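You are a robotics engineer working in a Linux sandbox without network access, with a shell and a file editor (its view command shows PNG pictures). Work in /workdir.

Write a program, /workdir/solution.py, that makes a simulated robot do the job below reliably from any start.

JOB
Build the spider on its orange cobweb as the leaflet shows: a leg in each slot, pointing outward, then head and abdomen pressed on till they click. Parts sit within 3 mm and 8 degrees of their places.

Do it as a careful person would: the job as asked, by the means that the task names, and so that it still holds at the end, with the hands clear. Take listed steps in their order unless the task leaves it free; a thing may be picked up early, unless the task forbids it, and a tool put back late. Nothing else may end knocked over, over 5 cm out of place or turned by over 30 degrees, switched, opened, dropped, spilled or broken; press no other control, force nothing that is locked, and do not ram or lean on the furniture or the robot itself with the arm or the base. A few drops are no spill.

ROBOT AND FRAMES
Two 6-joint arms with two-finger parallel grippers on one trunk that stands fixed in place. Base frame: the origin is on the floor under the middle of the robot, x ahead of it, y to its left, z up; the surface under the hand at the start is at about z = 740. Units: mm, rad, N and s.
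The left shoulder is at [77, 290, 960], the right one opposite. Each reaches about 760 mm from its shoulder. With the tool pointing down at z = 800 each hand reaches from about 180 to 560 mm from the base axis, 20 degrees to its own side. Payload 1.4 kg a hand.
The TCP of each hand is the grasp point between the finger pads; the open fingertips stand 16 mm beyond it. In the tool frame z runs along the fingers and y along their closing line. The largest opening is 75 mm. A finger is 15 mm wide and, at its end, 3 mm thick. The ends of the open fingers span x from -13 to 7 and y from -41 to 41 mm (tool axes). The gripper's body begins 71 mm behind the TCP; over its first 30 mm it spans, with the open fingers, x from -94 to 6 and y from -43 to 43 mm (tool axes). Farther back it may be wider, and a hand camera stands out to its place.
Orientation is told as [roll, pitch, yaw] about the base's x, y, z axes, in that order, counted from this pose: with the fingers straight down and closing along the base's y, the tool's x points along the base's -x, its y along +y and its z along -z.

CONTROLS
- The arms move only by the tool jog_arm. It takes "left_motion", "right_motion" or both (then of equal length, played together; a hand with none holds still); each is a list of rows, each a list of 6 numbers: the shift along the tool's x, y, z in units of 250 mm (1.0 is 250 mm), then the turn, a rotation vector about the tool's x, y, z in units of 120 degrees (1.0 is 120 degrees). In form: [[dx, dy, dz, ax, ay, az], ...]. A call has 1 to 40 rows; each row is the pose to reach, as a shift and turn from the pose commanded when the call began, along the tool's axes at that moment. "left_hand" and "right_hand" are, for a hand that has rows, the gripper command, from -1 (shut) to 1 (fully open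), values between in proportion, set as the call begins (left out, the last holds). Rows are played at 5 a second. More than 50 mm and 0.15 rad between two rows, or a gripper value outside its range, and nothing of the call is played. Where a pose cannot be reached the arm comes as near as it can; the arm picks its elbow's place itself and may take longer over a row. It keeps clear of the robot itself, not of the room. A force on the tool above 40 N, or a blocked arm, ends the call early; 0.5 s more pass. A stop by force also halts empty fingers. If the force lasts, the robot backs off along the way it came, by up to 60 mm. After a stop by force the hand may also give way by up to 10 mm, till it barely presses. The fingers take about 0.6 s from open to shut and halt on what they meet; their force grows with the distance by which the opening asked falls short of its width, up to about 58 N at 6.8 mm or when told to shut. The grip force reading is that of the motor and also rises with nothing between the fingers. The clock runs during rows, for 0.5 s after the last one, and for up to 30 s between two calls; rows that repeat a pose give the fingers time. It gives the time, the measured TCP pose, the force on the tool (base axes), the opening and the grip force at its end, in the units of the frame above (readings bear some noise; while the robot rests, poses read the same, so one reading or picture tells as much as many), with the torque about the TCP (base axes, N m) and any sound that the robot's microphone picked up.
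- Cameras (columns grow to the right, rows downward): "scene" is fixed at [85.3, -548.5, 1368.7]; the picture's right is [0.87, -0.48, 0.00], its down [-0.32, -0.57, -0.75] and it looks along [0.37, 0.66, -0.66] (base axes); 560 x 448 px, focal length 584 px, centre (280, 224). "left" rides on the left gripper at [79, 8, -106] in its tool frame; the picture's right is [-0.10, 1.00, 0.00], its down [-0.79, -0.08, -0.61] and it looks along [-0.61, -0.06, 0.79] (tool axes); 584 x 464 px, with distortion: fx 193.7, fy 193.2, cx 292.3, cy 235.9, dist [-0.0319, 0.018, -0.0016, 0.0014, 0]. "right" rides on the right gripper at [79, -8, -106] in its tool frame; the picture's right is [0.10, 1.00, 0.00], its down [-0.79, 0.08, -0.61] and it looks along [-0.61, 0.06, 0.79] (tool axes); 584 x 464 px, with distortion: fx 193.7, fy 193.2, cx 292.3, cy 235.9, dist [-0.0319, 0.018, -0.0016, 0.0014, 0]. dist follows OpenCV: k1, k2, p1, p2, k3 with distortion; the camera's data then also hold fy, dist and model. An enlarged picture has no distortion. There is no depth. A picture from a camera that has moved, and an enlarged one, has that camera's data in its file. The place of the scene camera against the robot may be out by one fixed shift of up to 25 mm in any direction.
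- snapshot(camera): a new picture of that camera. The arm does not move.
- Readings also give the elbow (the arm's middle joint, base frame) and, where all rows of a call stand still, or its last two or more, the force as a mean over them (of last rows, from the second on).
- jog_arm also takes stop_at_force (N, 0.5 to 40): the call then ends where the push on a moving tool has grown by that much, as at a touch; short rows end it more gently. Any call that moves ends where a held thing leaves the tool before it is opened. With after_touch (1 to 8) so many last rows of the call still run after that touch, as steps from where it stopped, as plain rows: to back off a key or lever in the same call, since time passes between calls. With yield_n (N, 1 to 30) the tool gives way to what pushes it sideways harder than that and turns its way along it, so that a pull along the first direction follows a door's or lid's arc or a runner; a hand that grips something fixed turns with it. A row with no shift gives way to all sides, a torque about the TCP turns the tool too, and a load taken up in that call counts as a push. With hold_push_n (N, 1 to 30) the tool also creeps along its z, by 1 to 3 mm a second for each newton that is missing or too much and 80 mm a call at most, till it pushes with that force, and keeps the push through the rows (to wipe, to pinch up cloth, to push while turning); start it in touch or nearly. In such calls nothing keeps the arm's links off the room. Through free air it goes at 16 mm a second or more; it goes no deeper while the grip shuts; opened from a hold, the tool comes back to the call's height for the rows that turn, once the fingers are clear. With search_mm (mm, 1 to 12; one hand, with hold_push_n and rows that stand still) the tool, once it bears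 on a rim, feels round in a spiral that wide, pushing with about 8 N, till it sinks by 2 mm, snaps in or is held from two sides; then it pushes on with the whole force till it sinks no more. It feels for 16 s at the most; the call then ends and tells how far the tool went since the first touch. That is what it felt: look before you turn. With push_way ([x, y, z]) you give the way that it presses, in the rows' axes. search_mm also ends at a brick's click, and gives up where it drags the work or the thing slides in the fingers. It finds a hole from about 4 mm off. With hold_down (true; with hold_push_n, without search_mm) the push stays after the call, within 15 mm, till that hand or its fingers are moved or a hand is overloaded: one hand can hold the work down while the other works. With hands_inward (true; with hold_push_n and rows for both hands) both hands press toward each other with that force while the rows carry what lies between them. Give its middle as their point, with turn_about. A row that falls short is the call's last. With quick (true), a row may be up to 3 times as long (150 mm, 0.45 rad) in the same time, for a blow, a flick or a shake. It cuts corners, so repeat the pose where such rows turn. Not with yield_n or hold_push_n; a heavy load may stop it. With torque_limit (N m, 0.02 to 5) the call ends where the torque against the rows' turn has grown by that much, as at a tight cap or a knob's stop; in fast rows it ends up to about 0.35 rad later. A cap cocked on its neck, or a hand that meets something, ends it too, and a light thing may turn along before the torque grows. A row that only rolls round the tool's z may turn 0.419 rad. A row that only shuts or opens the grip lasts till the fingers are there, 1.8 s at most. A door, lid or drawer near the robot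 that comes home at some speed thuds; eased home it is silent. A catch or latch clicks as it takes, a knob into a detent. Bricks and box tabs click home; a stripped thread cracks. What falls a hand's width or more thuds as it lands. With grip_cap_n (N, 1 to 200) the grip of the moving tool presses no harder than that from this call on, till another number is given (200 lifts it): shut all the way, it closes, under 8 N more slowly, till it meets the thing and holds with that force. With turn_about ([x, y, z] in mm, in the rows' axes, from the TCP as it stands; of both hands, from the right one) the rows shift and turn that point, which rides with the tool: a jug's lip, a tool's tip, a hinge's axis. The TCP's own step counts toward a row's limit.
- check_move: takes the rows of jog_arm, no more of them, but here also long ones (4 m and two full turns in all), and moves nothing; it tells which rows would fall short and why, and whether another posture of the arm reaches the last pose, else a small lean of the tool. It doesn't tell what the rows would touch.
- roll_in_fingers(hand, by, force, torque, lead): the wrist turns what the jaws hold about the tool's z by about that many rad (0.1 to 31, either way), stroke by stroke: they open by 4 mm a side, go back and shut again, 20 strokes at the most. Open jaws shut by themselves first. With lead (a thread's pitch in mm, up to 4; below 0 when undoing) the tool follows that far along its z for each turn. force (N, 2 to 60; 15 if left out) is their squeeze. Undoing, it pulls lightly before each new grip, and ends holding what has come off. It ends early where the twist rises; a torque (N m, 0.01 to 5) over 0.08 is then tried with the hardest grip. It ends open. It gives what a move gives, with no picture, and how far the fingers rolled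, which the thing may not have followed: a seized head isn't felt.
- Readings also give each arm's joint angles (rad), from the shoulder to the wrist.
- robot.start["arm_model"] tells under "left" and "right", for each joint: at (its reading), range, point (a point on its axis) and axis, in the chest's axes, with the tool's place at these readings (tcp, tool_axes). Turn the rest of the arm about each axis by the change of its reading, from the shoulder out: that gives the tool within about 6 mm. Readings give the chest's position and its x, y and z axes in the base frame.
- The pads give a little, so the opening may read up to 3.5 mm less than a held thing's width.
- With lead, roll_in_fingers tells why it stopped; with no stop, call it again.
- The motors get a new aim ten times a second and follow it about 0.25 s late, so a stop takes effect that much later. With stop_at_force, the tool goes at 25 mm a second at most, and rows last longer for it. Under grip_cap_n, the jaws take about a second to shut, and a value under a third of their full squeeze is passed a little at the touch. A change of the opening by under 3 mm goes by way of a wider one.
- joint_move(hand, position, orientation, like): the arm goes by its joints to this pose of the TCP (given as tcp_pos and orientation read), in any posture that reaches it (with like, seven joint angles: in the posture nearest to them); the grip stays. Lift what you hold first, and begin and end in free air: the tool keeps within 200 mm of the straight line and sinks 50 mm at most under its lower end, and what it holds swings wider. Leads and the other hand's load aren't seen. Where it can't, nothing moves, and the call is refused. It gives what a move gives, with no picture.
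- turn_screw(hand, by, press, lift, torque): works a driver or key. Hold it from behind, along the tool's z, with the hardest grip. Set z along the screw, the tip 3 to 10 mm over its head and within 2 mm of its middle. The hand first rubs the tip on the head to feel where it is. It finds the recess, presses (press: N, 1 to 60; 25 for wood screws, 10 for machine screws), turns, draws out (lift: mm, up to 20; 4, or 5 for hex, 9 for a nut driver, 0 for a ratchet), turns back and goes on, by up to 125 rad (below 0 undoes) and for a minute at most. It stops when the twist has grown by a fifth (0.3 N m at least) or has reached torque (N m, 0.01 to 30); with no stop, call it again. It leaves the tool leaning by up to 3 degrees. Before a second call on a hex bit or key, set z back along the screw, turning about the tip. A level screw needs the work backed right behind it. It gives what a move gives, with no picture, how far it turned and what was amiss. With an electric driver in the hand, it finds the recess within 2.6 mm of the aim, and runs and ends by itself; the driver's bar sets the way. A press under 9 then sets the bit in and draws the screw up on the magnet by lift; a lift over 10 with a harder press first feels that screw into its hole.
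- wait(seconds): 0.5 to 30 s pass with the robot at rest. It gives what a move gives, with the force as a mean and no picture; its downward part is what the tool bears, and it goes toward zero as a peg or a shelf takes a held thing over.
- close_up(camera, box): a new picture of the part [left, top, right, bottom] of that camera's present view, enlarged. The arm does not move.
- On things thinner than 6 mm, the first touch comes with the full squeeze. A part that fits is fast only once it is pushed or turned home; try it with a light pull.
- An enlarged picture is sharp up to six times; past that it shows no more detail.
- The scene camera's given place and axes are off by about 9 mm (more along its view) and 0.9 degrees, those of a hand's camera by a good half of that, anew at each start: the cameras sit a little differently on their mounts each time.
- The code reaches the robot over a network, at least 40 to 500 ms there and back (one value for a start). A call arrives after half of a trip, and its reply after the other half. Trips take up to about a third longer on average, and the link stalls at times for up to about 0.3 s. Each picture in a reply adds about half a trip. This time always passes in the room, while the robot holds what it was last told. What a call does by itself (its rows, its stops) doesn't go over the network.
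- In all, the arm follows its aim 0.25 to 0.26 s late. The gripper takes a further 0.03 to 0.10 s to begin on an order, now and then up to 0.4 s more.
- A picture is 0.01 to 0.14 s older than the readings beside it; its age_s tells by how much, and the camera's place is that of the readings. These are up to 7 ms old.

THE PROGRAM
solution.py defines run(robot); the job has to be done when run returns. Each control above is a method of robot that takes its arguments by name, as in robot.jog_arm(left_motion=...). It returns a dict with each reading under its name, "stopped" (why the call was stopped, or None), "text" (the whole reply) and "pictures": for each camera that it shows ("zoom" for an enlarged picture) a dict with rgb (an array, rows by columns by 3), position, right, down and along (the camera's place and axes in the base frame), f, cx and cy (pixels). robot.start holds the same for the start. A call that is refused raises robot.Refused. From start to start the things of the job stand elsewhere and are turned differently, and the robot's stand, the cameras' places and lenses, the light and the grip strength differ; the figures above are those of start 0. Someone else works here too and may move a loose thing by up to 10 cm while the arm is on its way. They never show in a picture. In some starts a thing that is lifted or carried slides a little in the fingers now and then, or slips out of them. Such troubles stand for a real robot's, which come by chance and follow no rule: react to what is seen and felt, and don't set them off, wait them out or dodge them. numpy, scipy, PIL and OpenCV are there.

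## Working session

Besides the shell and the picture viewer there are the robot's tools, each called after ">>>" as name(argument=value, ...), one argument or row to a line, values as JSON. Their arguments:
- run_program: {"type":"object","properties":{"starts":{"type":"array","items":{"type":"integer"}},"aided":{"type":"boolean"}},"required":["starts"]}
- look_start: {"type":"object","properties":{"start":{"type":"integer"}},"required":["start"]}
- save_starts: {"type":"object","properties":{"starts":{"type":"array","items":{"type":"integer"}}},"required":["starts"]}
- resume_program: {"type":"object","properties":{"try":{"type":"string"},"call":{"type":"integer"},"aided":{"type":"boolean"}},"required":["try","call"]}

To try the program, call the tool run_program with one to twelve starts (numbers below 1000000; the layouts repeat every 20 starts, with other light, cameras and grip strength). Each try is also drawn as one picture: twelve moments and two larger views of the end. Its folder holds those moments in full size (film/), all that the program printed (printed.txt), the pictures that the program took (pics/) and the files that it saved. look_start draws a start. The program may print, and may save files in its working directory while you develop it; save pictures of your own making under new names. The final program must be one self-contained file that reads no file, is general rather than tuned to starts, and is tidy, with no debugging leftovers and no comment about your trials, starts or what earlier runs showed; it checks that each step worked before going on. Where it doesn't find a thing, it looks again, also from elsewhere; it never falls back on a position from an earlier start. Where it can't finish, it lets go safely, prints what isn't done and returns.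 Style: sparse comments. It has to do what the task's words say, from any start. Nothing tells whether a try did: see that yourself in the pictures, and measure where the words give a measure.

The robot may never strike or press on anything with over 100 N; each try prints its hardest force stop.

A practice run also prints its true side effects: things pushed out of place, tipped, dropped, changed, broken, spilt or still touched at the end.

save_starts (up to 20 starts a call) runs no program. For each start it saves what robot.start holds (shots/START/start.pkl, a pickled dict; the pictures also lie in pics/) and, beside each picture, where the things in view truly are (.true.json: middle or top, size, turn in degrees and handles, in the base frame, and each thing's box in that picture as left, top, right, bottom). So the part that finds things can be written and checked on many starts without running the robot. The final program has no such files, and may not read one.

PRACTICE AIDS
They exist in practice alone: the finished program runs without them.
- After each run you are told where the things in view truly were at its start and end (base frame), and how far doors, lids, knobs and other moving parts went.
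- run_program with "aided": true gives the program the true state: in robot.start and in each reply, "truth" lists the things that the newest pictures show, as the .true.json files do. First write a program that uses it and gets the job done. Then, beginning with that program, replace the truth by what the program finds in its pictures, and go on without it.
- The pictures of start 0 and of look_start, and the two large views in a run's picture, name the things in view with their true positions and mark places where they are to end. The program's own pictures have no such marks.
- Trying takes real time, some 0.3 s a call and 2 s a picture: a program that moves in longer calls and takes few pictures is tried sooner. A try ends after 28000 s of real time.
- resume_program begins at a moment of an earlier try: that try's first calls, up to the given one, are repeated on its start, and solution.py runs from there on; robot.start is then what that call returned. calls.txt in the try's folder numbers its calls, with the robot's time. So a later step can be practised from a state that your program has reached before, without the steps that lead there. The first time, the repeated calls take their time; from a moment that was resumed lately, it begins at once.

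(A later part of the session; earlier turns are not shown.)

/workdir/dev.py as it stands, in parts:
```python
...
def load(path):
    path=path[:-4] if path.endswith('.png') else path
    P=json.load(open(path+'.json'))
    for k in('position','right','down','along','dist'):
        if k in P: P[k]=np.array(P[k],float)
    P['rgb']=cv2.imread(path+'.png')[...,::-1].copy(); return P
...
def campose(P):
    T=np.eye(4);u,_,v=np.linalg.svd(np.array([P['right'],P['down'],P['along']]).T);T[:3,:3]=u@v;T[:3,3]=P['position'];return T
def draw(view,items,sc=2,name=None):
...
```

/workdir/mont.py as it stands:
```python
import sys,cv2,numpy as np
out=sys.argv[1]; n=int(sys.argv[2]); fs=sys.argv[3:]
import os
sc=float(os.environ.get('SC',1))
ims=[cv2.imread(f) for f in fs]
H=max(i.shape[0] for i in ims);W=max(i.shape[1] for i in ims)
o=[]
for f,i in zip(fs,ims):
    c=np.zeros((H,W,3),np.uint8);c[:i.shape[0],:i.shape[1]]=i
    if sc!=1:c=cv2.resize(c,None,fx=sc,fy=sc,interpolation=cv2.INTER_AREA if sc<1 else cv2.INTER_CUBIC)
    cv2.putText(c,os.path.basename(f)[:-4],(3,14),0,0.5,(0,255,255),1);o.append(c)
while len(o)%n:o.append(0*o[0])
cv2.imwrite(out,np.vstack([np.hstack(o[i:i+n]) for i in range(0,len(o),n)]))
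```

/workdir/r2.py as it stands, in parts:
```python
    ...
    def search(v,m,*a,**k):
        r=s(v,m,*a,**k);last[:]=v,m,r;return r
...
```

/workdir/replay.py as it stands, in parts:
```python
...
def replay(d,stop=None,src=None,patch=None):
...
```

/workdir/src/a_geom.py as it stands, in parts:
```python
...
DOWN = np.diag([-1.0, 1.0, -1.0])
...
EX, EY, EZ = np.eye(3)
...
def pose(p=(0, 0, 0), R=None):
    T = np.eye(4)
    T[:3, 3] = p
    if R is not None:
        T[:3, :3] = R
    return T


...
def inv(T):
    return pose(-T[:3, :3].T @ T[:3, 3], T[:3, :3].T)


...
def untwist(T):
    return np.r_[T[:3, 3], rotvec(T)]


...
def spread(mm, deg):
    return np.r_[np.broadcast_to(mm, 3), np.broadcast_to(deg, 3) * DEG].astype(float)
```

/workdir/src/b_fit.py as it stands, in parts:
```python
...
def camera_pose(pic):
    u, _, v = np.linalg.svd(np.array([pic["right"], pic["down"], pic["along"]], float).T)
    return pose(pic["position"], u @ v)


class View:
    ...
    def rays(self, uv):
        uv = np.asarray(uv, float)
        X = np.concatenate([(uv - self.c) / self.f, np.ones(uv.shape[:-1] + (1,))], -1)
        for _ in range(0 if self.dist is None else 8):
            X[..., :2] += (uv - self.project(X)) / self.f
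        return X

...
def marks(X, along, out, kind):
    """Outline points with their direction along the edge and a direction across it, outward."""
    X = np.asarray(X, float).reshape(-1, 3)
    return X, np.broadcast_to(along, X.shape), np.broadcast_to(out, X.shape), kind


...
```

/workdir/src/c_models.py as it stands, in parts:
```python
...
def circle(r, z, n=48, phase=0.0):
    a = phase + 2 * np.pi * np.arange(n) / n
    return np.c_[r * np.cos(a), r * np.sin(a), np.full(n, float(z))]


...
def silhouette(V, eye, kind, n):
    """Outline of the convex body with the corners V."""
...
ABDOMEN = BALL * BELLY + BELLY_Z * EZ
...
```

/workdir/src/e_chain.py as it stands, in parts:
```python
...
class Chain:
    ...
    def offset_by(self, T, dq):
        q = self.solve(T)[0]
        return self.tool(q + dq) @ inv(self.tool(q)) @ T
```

```bash
cd /workdir; python3 - <<'E'
import json,pickle
for t in json.load(open('shots/0/pics/000_left.true.json'))['things']+json.load(open('shots/0/pics/000_scene.true.json'))['things']:
    if t['name'] in('spider abdomen','spider head'): print(t)
st,log=pickle.load(open('runs/013_start0/log.pkl','rb'))
print(log[112][2]['text'][-420:]);print(log[114][2]['text'][-320:]);print(log[114][2].keys())
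E
ls pics | head -60; SC=0.8 python3 mont.py pics/a.png 3 $(python3 replay.py pic runs/013_start0 144 150 162) $(python3 replay.py pic runs/013_start3 123 129) $(python3 replay.py pic runs/013_start0 120)
```

```text
{'name': 'spider head', 'centre': [263.0, 145.0, 753.0], 'size': [47.0, 47.0, 27.0], 'yaw': 0.0, 'tilt': 0, 'foot_top_z': [740.0, 767.0], 'box': [274, 101, 306, 136]}
{'name': 'spider abdomen', 'centre': [223.0, -85.0, 761.0], 'size': [50.0, 62.0, 42.0], 'yaw': 91.0, 'tilt': 0, 'foot_top_z': [740.0, 782.0], 'box': [116, 91, 160, 139]}
{'name': 'spider head', 'centre': [263.0, 145.0, 753.0], 'size': [47.0, 47.0, 27.0], 'yaw': 0.0, 'tilt': 0, 'foot_top_z': [740.0, 767.0]}
{'name': 'spider abdomen', 'centre': [223.0, -85.0, 761.0], 'size': [50.0, 62.0, 42.0], 'yaw': 91.0, 'tilt': 0, 'foot_top_z': [740.0, 782.0], 'box': [190, 328, 236, 368]}
ct_force: [-1.6, -1.5, 7.8]
right_mean force: [-0.81, -1.42, 6.17]
right_moment: [-0.12, 0.06, 0.01]
right_width: 45.4
right_gripper_force: 57.9
right_joint angles: [0.677, 0.559, 0.0, 1.904, 0.194, 1.29, -0.447]
right_elbow: [184.3, -197.3, 1180.9]
right joints allow a turn about the tool's z of: [2.618, -1.571]
chest position: [-0.1, 0.0, 960.0]
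chest axes: [[1.0, 0.0, 0.0001], [0.0, 1.0, 0.0], [-0.0001, 0.0, 1.0]]
ght_gripper_force: 58.1
right_joint angles: [0.679, 0.578, 0.0, 1.911, 0.155, 1.286, -0.442]
right_elbow: [186.8, -197.1, 1179.8]
right joints allow a turn about the tool's z of: [2.618, -1.571]
chest position: [-0.2, -0.1, 960.0]
chest axes: [[1.0, 0.0, 0.0003], [0.0, 1.0, 0.0001], [-0.0003, -0.0001, 1.0]]
heard: snap
dict_keys(['stopped', 'text', 'time_s', 'left_tcp_pos', 'left_orientation', 'left_contact_force', 'left_mean force', 'left_moment', 'left_width', 'left_gripper_force', 'left_joint angles', 'left_elbow', 'right_tcp_pos', 'right_orientation', 'right_contact_force', 'right_mean force', 'right_moment', 'right_width', 'right_gripper_force', 'right_joint angles', 'right_elbow', "right joints allow a turn about the tool's z of", 'chest position', 'chest axes', 'heard', 'pictures'])
a.png
b.png
m_left0.png
m_left1.png
m_right0.png
m_right1.png
m_scene0.png
m_scene1.png
```

View /workdir/pics/a.png

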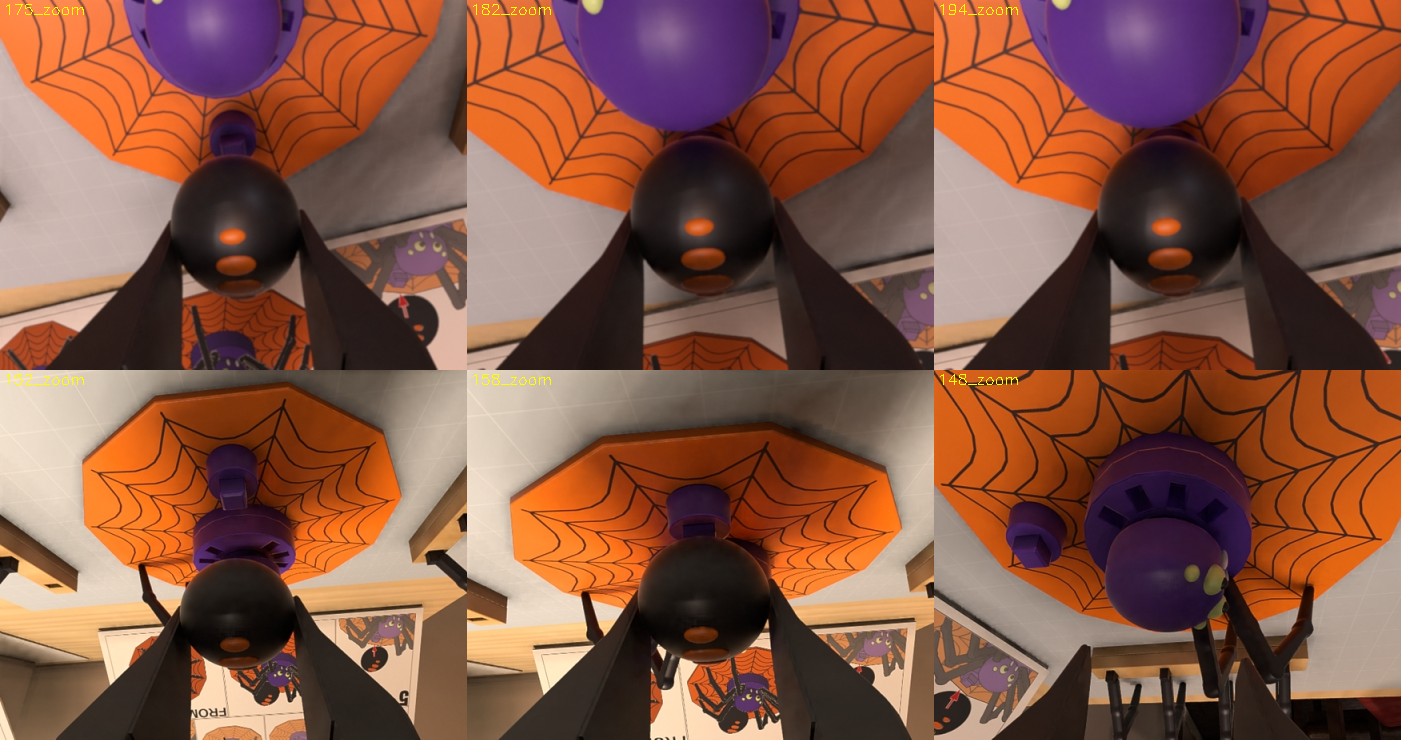

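```bash
cd /workdir; cp solution.py keep_x5.py; sed -n '134,142p' runs/013_start0/calls.txt; cat > solution.py <<'E'
import numpy as np
def run(r):
    o=r.joint_move(hand='left',position=[380,40,960],orientation=[0,-1.35,-1.57])
    o=r.joint_move(hand='right',position=[380,-80,870],orientation=[0,-1.0,1.57])
    p=r.snapshot(camera='right')['pictures']['right']
    d=np.array(o['left_tcp_pos'])+[0,-20,-5]-p['position'];u=p['cx']+p['f']*(d@p['right'])/(d@p['along']);v=p['cy']+p['f']*(d@p['down'])/(d@p['along'])
    r.close_up(camera='right',box=[int(u-60),int(v-48),int(u+60),int(v+48)])
    r.joint_move(hand='left',position=[300,300,960],orientation=[0,0,0])
    r.joint_move(hand='right',position=[520,-60,900],orientation=[0,-0.5,0])
    r.close_up(camera='right',box=[110,90,470,376])
E
```

```text
134 275.0 s jog_arm
135 280.4 s jog_arm
136 282.1 s jog_arm
137 282.2 s close_up
138 284.2 s jog_arm
139 285.8 s jog_arm
140 288.0 s jog_arm
141 288.0 s close_up
142 293.0 s jog_arm
```

>>> resume_program(
  try="013_start0",
  call=140,
)

```text
start 0: the program ran to its end; ended at 292 s after 7 calls; force stops 0; side effects: sp belly is still touched; picture: runs/014_start0/film.png
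truly, at the start (base frame, mm): cobweb stand middle [388.0, -3.0, 760.0], turned -93.0 degrees; spider leg middle [338.0, 154.0, 772.0], turned 90.0 degrees; spider leg middle [380.0, 154.0, 772.0], turned 90.0 degrees; spider leg middle [422.0, 154.0, 772.0], turned 90.0 degrees; spider leg middle [464.0, 154.0, 772.0], turned 90.0 degrees; spider leg middle [338.0, -190.0, 772.0], turned -90.0 degrees; spider leg middle [380.0, -190.0, 772.0], turned -90.0 degrees; spider leg middle [422.0, -190.0, 772.0], turned -90.0 degrees; spider leg middle [464.0, -190.0, 772.0], turned -90.0 degrees; spider head middle [263.0, 145.0, 753.0], turned 0.0 degrees; spider abdomen middle [223.0, -85.0, 761.0], turned 91.0 degrees; backbone middle [351.0, -338.0, 758.0], turned -70.0 degrees; leg bone middle [464.0, -331.0, 767.0], turned 180.0 degrees; ribcage middle [271.0, -358.0, 765.0], turned -98.0 degrees; leg bone middle [464.0, -369.0, 767.0], turned 180.0 degrees; grinning skull middle [352.0, -428.0, 773.0], turned -105.0 degrees
truly, at the end (base frame, mm): cobweb stand middle [390.0, -1.0, 760.0], turned -93.0 degrees; spider leg middle [338.0, 154.0, 772.0], turned 90.0 degrees; spider leg middle [380.0, 154.0, 772.0], turned 90.0 degrees; spider leg middle [422.0, 154.0, 772.0], turned 90.0 degrees; spider leg middle [464.0, 154.0, 772.0], turned 90.0 degrees; spider leg middle [377.0, 53.0, 776.0], turned 105.0 degrees; spider leg middle [380.0, -190.0, 772.0], turned -90.0 degrees; spider leg middle [351.0, 37.0, 776.0], turned 136.0 degrees; spider leg middle [464.0, -190.0, 772.0], turned -90.0 degrees; spider head middle [390.0, -1.0, 785.0], turned -93.0 degrees; spider abdomen middle [300.0, 301.0, 952.0], turned -93.0 degrees; leaflet middle [657.0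, -52.0, 873.0], turned -81.0 degrees; leg bone middle [464.0, -331.0, 767.0], turned 180.0 degrees; leg bone middle [464.0, -369.0, 767.0], turned 180.0 degrees; backbone middle [351.0, -338.0, 758.0], turned -70.0 degrees; arm bone middle [465.0, -407.0, 768.0], turned 180.0 degrees
```

```bash
cd /workdir; ls runs/014_start0/pics; SC=1.2 python3 mont.py pics/a.png 2 runs/014_start0/pics/*zoom.png
```

```text
175_right.json
175_right.png
176_zoom.json
176_zoom.png
179_zoom.json
179_zoom.png
```

View /workdir/pics/a.png

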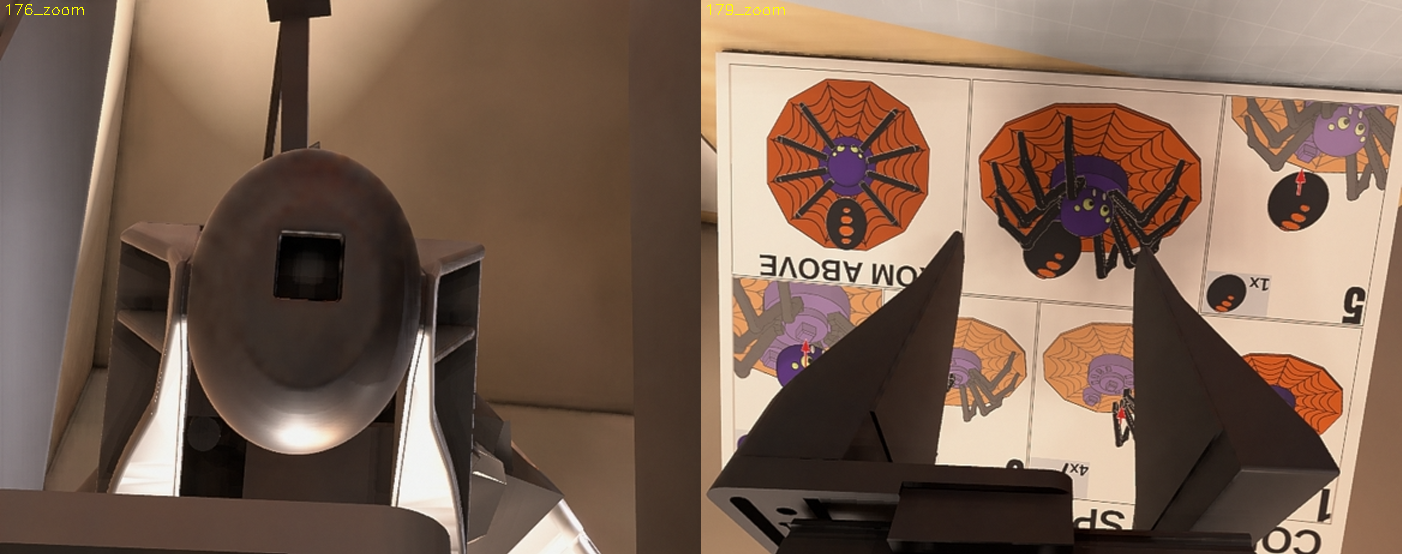

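```bash
cd /workdir; cat > r3.py <<'E'
from replay import *
from dev import draw,grid,load,campose
H=[]
def patch(G):
    f=G['Builder'].in_hand
    def g(self,*a): r=f(self,*a);H.append(r);return r
    G['Builder'].in_hand=g;G['say']=lambda*a:0
G,j,R=replay('runs/013_start0',142,patch=patch)
globals().update({k:v for k,v in G.items() if k[0]!='_'})
held=H[-1];L,Rr=j.arms
P=load('runs/014_start0/pics/176_zoom');v=View(P)
m0=inv(Rr.read*0+pose(R.start['right_tcp_pos'],Rotation.from_euler('xyz',R.start['right_orientation']).as_matrix()@DOWN))@camera_pose(R.start['pictures']['right'])
cam=Rr.chain.offset_by(campose(P)@inv(m0),Rr.offsets)@Rr.mount
tl=L.chain.offset_by(pose((380,40,960),Rotation.from_euler('xyz',[0,-1.35,-1.57]).as_matrix()@DOWN),L.offsets)
T=inv(cam)@tl@held
rim=lambda e:[silhouette(ABDOMEN,e,'any',100)]
r=search(v,rim,T,spread(8,.3),12);print(r.share,untwist(inv(T)@r.T)/spread(1,1),inv(r.T)[:3,3])
im=draw(v,[(rim,r.T),(lambda e:[marks(circle(1,0,40)*[12.3,15.3,0],EX,EY,'any')],r.T)],3)
c=inv(r.T)
for uv in ((277,230),(346,232),(342,300),(273,299)):
    d=c[:3,:3]@v.rays(np.array(uv)/1.2);print(c[:3,3]-d*c[2,3]/d[2])
cv2.imwrite('pics/a.png',np.uint8(255*(im[330:1200,420:1100]/255)**.6))
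E
python3 r3.py
```

```text
calls 142 pics 58 cpu 42
0.95 [ 2.65 -1.02 -2.    0.03  0.01  0.25] [ -10.38    1.26 -228.1 ]
[ -7.45 -12.13   0.  ]
[  6.4  -12.61   0.  ]
[6.53 0.48 0.  ]
[-7.05  1.03  0.  ]
```

View /workdir/pics/a.png

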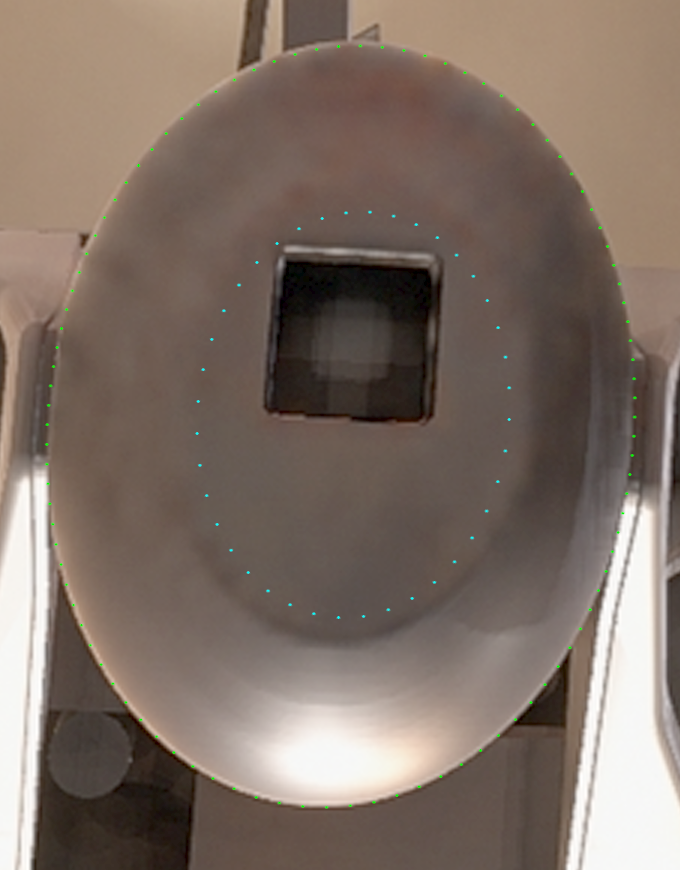

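```bash
cd /workdir; ls; wc -l src/*.py; cat build.sh; cat src/a_geom.py src/b_fit.py
```

```text
build.sh
dev.py
g1.py
g2.py
g3.py
g4.py
g5.py
g6.py
g7.py
g8.py
g9.py
h1.py
h2.py
h3.py
k2.py
k3.py
k4.py
k5.py
k6.py
k7.py
keep_x5.py
kin0.py
kin1.py
mont.py
o1.py
o2.py
p1.py
p2.py
p3.py
pics
r1.py
r2.py
r3.py
replay.py
runs
shots
solution.py
src
start0
t1.py
tab.py
   94 src/a_geom.py
  231 src/b_fit.py
  254 src/c_models.py
  130 src/d_find.py
   14 src/e1.py
   28 src/e2.py
   20 src/e3.py
   23 src/e4.py
   50 src/e_chain.py
  213 src/f_arm.py
  100 src/g_look.py
  178 src/h_plan.py
  188 src/i_build.py
   77 src/old_legs.py
    6 src/x1.py
   15 src/x2.py
   21 src/x3.py
   10 src/x4.py
   10 src/x5.py
   41 src/xlib.py
   31 src/z_debug.py
 1734 total
#!/bin/sh
cd /workdir && cat src/[a-w]_*.py src/z_debug.py ${1:+src/$1.py} > solution.py && python3 -c "import ast;ast.parse(open('solution.py').read())" && wc -l solution.py
import itertools

import cv2
import numpy as np
from scipy.ndimage import gaussian_filter1d
from scipy.optimize import linear_sum_assignment
from scipy.spatial import cKDTree
from scipy.spatial.transform import Rotation

TABLE = 740.0
HANDS = ("left", "right")
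DOWN = np.diag([-1.0, 1.0, -1.0])
DEG = np.pi / 180
EX, EY, EZ = np.eye(3)


# ---------------------------------------------------------------- geometry

def rot(v):
    return cv2.Rodrigues(np.asarray(v, float))[0]


def rotvec(R):
    return Rotation.from_matrix(R[:3, :3]).as_rotvec()


def pose(p=(0, 0, 0), R=None):
    T = np.eye(4)
    T[:3, 3] = p
    if R is not None:
        T[:3, :3] = R
    return T


def flat(x, y, yaw, z=TABLE):
    return pose((x, y, z), rot(EZ * yaw))


def inv(T):
    return pose(-T[:3, :3].T @ T[:3, 3], T[:3, :3].T)


def apply(T, X):
    return np.asarray(X, float) @ T[:3, :3].T + T[:3, 3]


def twist(v):
    return pose(v[:3], rot(v[3:]))


def untwist(T):
    return np.r_[T[:3, 3], rotvec(T)]


def shifted(T, d):
    return pose(d) @ T


def heading(T):
    return np.arctan2(T[1, 0] - T[0, 1], T[0, 0] + T[1, 1])


def tilt(T):
    return np.arccos(np.clip(T[2, 2], -1, 1))


def levelled(T, z=TABLE):
    return flat(T[0, 3], T[1, 3], heading(T), z)


def wrap(a):
    return (a + np.pi) % (2 * np.pi) - np.pi


def unit(v):
    return v / (np.linalg.norm(v, axis=-1, keepdims=True) + 1e-12)


def norm(v):
    return float(np.linalg.norm(v))


def facing(yaw, lean=0.0):
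    """Tool axes with the hand camera looking along yaw and the fingers leaning that way."""
    return rot(EZ * yaw) @ rot(-EY * lean) @ DOWN


def ramp(x, a, b):
    return np.clip((x - a) / (b - a), 0, 1)


def spread(mm, deg):
    return np.r_[np.broadcast_to(mm, 3), np.broadcast_to(deg, 3) * DEG].astype(float)


# ---------------------------------------------------------------- fitting outlines to pictures

def camera_pose(pic):
    u, _, v = np.linalg.svd(np.array([pic["right"], pic["down"], pic["along"]], float).T)
    return pose(pic["position"], u @ v)


class View:
    def __init__(self, pic, gain=1.0):
        self.rgb = np.asarray(pic["rgb"], np.float32) * np.float32(gain)
        self.h, self.w = self.rgb.shape[:2]
        self.f = np.array([pic["f"], pic.get("fy", pic["f"])], float)
        self.c = np.array([pic["cx"], pic["cy"]], float) - 0.5
        self.dist = np.array(pic["dist"], float) if pic.get("dist") is not None else None
        self.mask = None

    def project(self, X):
        X = np.asarray(X, float)
        p = X[..., :2] / np.maximum(X[..., 2:], 1.0)
        if self.dist is not None:
            k1, k2, p1, p2 = self.dist[:4]
            x, y = p[..., 0], p[..., 1]
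            r2 = np.minimum(x * x + y * y, 6.0)
            g = 1 + k1 * r2 + k2 * r2 * r2
            p = np.stack([x * g + 2 * p1 * x * y + p2 * (r2 + 2 * x * x),
                          y * g + p1 * (r2 + 2 * y * y) + 2 * p2 * x * y], -1)
        return p * self.f + self.c

    def rays(self, uv):
        uv = np.asarray(uv, float)
        X = np.concatenate([(uv - self.c) / self.f, np.ones(uv.shape[:-1] + (1,))], -1)
        for _ in range(0 if self.dist is None else 8):
            X[..., :2] += (uv - self.project(X)) / self.f
        return X

    def inside(self, uv, margin=2):
        ok = (uv >= margin).all(-1) & (uv[..., 0] < self.w - 1 - margin) & (uv[..., 1] < self.h - 1 - margin)
        if self.mask is not None:
            i = np.clip(np.round(uv), 0, [self.w - 1, self.h - 1]).astype(int)
            ok &= self.mask[i[..., 1], i[..., 0]] == 0
        return ok

    def sample(self, uv):
        m = np.asarray(uv, np.float32).reshape(len(uv), -1, 2)
        return cv2.remap(self.rgb, m, None, cv2.INTER_LINEAR).reshape(uv.shape[:-1] + (3,))


def bright(c):
    return np.maximum(np.maximum(c[..., 0], c[..., 1]), c[..., 2])


def orange(c):
    r, g, b = c[..., 0] + 3, c[..., 1], c[..., 2]
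    return ramp(g / r, 0.74, 0.66) * ramp(b / r, 0.58, 0.48) * ramp(r, 45, 70) * ramp(g - b, 2, 10)


def purple(c):
    r, g, b = c[..., 0], c[..., 1] + 3, c[..., 2]
    return ramp(b / g, 1.2, 1.45) * ramp(r / g, 0.95, 1.1) * ramp(b, 25, 40)


def lime(c):
    r, g, b = c[..., 0] + 3, c[..., 1] + 3, c[..., 2]
    return ramp(g / r, 0.74, 0.82) * ramp(b / g, 0.8, 0.66) * ramp(g, 45, 65)


def wood(c):
    r, g, b = c[..., 0] + 3, c[..., 1], c[..., 2]
    return ramp(b / r, 0.72, 0.62) * ramp(r, 50, 70) * ramp(g / r, 0.5, 0.58)


def slide(P, k):
    return np.roll(P, -k, 1)


def thread_line(P, scale):
    k = int(np.clip(round(0.9 * scale + 1), 2, 7))
    a, b = slide(P, -k), slide(P, k)
    red = gaussian_filter1d(P[..., 0], 0.2 * k, axis=1)
    dip = 1 - 2 * red / (a[..., 0] + b[..., 0] + 1)
    return dip * ramp(dip, 0.0, 0.06) * np.minimum(orange(a), orange(b)) * 2


def contrast_edge(within):
    def response(P, scale):
        d = np.linalg.norm(slide(P, -1) - slide(P, 1), axis=-1)
        a, b = slide(P, -3), slide(P, 3)
        return d / (bright(a) + bright(b) + 30) * 2 * within(a, b)
    return response


def blackness(a, b):
    return ramp(bright(a), 125, 95) * ramp(bright(b) / (bright(a) + 5), 1.1, 1.5)


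def duskiness(a, b):
    inner, outer = (a[..., 2] + 2) / (a[..., 1] + 3), (b[..., 2] + 2) / (b[..., 1] + 3)
    return ramp(inner, 0.88, 1.05) * np.maximum(ramp(inner / outer, 1.04, 1.2), ramp(bright(b) / (bright(a) + 5), 1.3, 1.7))


EDGES = {
    "thread": thread_line,
    "orange": contrast_edge(lambda a, b: orange(a) * (1 - orange(b))),
    "purple": contrast_edge(lambda a, b: purple(a) * (1 - purple(b))),
    "dusky": contrast_edge(duskiness),
    "lime": contrast_edge(lambda a, b: lime(a) * (1 - lime(b))),
    "wood": contrast_edge(lambda a, b: wood(a) * ramp(bright(b), 50, 70)),
    "black": contrast_edge(blackness),
    "any": contrast_edge(lambda a, b: 1.0),
}


def marks(X, along, out, kind):
    """Outline points with their direction along the edge and a direction across it, outward."""
    X = np.asarray(X, float).reshape(-1, 3)
    return X, np.broadcast_to(along, X.shape), np.broadcast_to(out, X.shape), kind


def segment(a, b, out, kind, gap=1.5, trim=0.5):
    a, b = np.asarray(a, float), np.asarray(b, float)
    n = norm(b - a)
    t = np.linspace(trim, n - trim, max(2, int(round(n / gap)))) / n
    return marks(a + t[:, None] * (b - a), (b - a) / n, np.asarray(out, float), kind)


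def merged(groups):
    kinds = sorted({g[3] for g in groups})
    return [tuple(np.vstack([g[i] for g in groups if g[3] == k]) for i in range(3)) + (k,) for k in kinds]


def normals(view, T, X, along, out):
    uv = view.project(apply(T, X))
    t = unit(view.project(apply(T, X + 0.1 * along)) - uv)
    n = np.stack([t[:, 1], -t[:, 0]], 1)
    flip = ((view.project(apply(T, X + 0.1 * out)) - uv) * n).sum(1) < 0
    return uv, np.where(flip[:, None], -n, n)


def responses(view, T, model, reach):
    """Edge strength along the normal of every outline point that lies in the picture."""
    got = []
    for X, along, out, kind in model(inv(T)[:3, 3]):
        uv, n = normals(view, T, X, along, out)
        depth = apply(T, X)[:, 2]
        ok = view.inside(uv, 4) & (depth > 20)
        if ok.sum() < 2:
            continue
        X, uv, n = X[ok], uv[ok], n[ok]
        s = np.arange(-reach - 8, reach + 9.0)
        line = uv[:, None] + s[None, :, None] * n[:, None]
        t = np.stack([-n[:, 1], n[:, 0]], 1)[:, None]
        P = (view.sample(line - t) + view.sample(line) + view.sample(line + t)) / 3
        R = EDGES[kind](gaussian_filter1d(P, 0.7, axis=1), view.f[0] / np.median(depth[ok]))
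        got.append((X, uv, n, (np.maximum(R, 0) * view.inside(line))[:, 8:-8]))
    return [np.concatenate(g) for g in zip(*got)] if got else None


def peaks(R, reach):
    s = np.arange(-reach, reach + 1.0)
    top = (R >= slide(R, 1)) & (R > slide(R, -1))
    top[:, [0, -1]] = False
    i = np.argmax(top * np.sqrt(R) * np.exp(-0.5 * (s / (0.7 * reach)) ** 2), 1).clip(1, 2 * reach - 1)
    row = np.arange(len(R))
    a, b, c = R[row, i - 1], R[row, i], R[row, i + 1]
    d = s[i] + np.clip(0.5 * (a - c) / np.minimum(a - 2 * b + c, -1e-6), -1, 1)
    return d, ramp(b, 0.03, 0.15) * top[row, i]


def slopes(view, T, X, n):
    base = view.project(apply(T, X))
    steps = np.diag([0.01] * 3 + [1e-4] * 3)
    return np.stack([((view.project(apply(T @ twist(e), X)) - base) * n).sum(1) / e.sum() for e in steps], 1)


class Fit:
    def __init__(self, T, hits=0.0, count=1, cov=None):
        self.T, self.hits, self.share, self.cov = T, hits, hits / max(count, 1), cov


def fit(view, model, T, sigma, prior=None, reaches=(12, 8, 5, 3, 3)):
    """Pose of model in the camera. sigma is the doubt of prior, along the model's own axes."""
    prior = T if prior is None else prior
    weight = np.linalg.inv(sigma) if np.ndim(sigma) == 2 else np.diag(sigma ** -2.0)
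    for reach in reaches:
        got = responses(view, T, model, reach)
        if got is None:
            return Fit(T)
        X, uv, n, R = got
        d, w0 = peaks(R, reach)
        J, off, x = slopes(view, T, X, n), untwist(inv(prior) @ T), np.zeros(6)
        trust = min(1.0, 60.0 / len(X)) / (0.2 * reach) ** 2
        for scale in np.geomspace(reach, max(0.25 * reach, 0.7), 6):
            w = w0 / (1 + ((d - J @ x) / scale) ** 2) ** 2 * trust
            H = J.T @ (J * w[:, None]) + weight
            x = np.linalg.solve(H, J.T @ (w * d) - weight @ off)
        T = T @ twist(x)
    return Fit(T, float((w0 * (np.abs(d - J @ x) < 1.0)).sum()), len(X), np.linalg.inv(H))


def sweep(view, model, T, reach, keep=3):
    """Poses, turned about the camera, at which the outline lies best on the picture's edges."""
    got = responses(view, T, model, int(1.5 * reach) + 2)
    if got is None:
        return [T]
    X, uv, n, R = got
    R = gaussian_filter1d(np.minimum(R, 0.25), 1.2 + reach / 25, axis=1)
    g = np.arange(-reach, reach + 1.0, max(1, reach // 20))
    shifts = np.stack(np.meshgrid(g, g), -1).reshape(-1, 2)
    pick = np.arange(len(X))[::max(1, len(X) // 300)]
    score = R[pick, np.round(shifts @ n[pick].T).astype(int) + R.shape[1] // 2].sum(1)
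    middle, found = uv.mean(0), []
    for _ in range(keep):
        best = shifts[np.argmax(score)]
        score[np.linalg.norm(shifts - best, axis=1) < max(5, reach / 4)] = -1
        a, b = unit(view.rays([middle, middle + best]))
        found.append(pose(R=rot(np.cross(a, b))) @ T)
    return found


def search(view, model, T, sigma, mm, turns=(0,), keep=2, enough=2.0):
    """Like fit, from a guess that may be mm off and turned by any of turns (degrees)."""
    reach = int(np.clip(mm * view.f[0] / max(norm(T[:3, 3]), 50), 4, 90))
    best = Fit(T)
    for turn in turns:
        for S in sweep(view, model, T @ flat(0, 0, turn * DEG, 0), reach, keep):
            best = max(best, fit(view, model, S, sigma, T), key=lambda r: r.hits)
            if best.share > enough:
                return best
    return best
```

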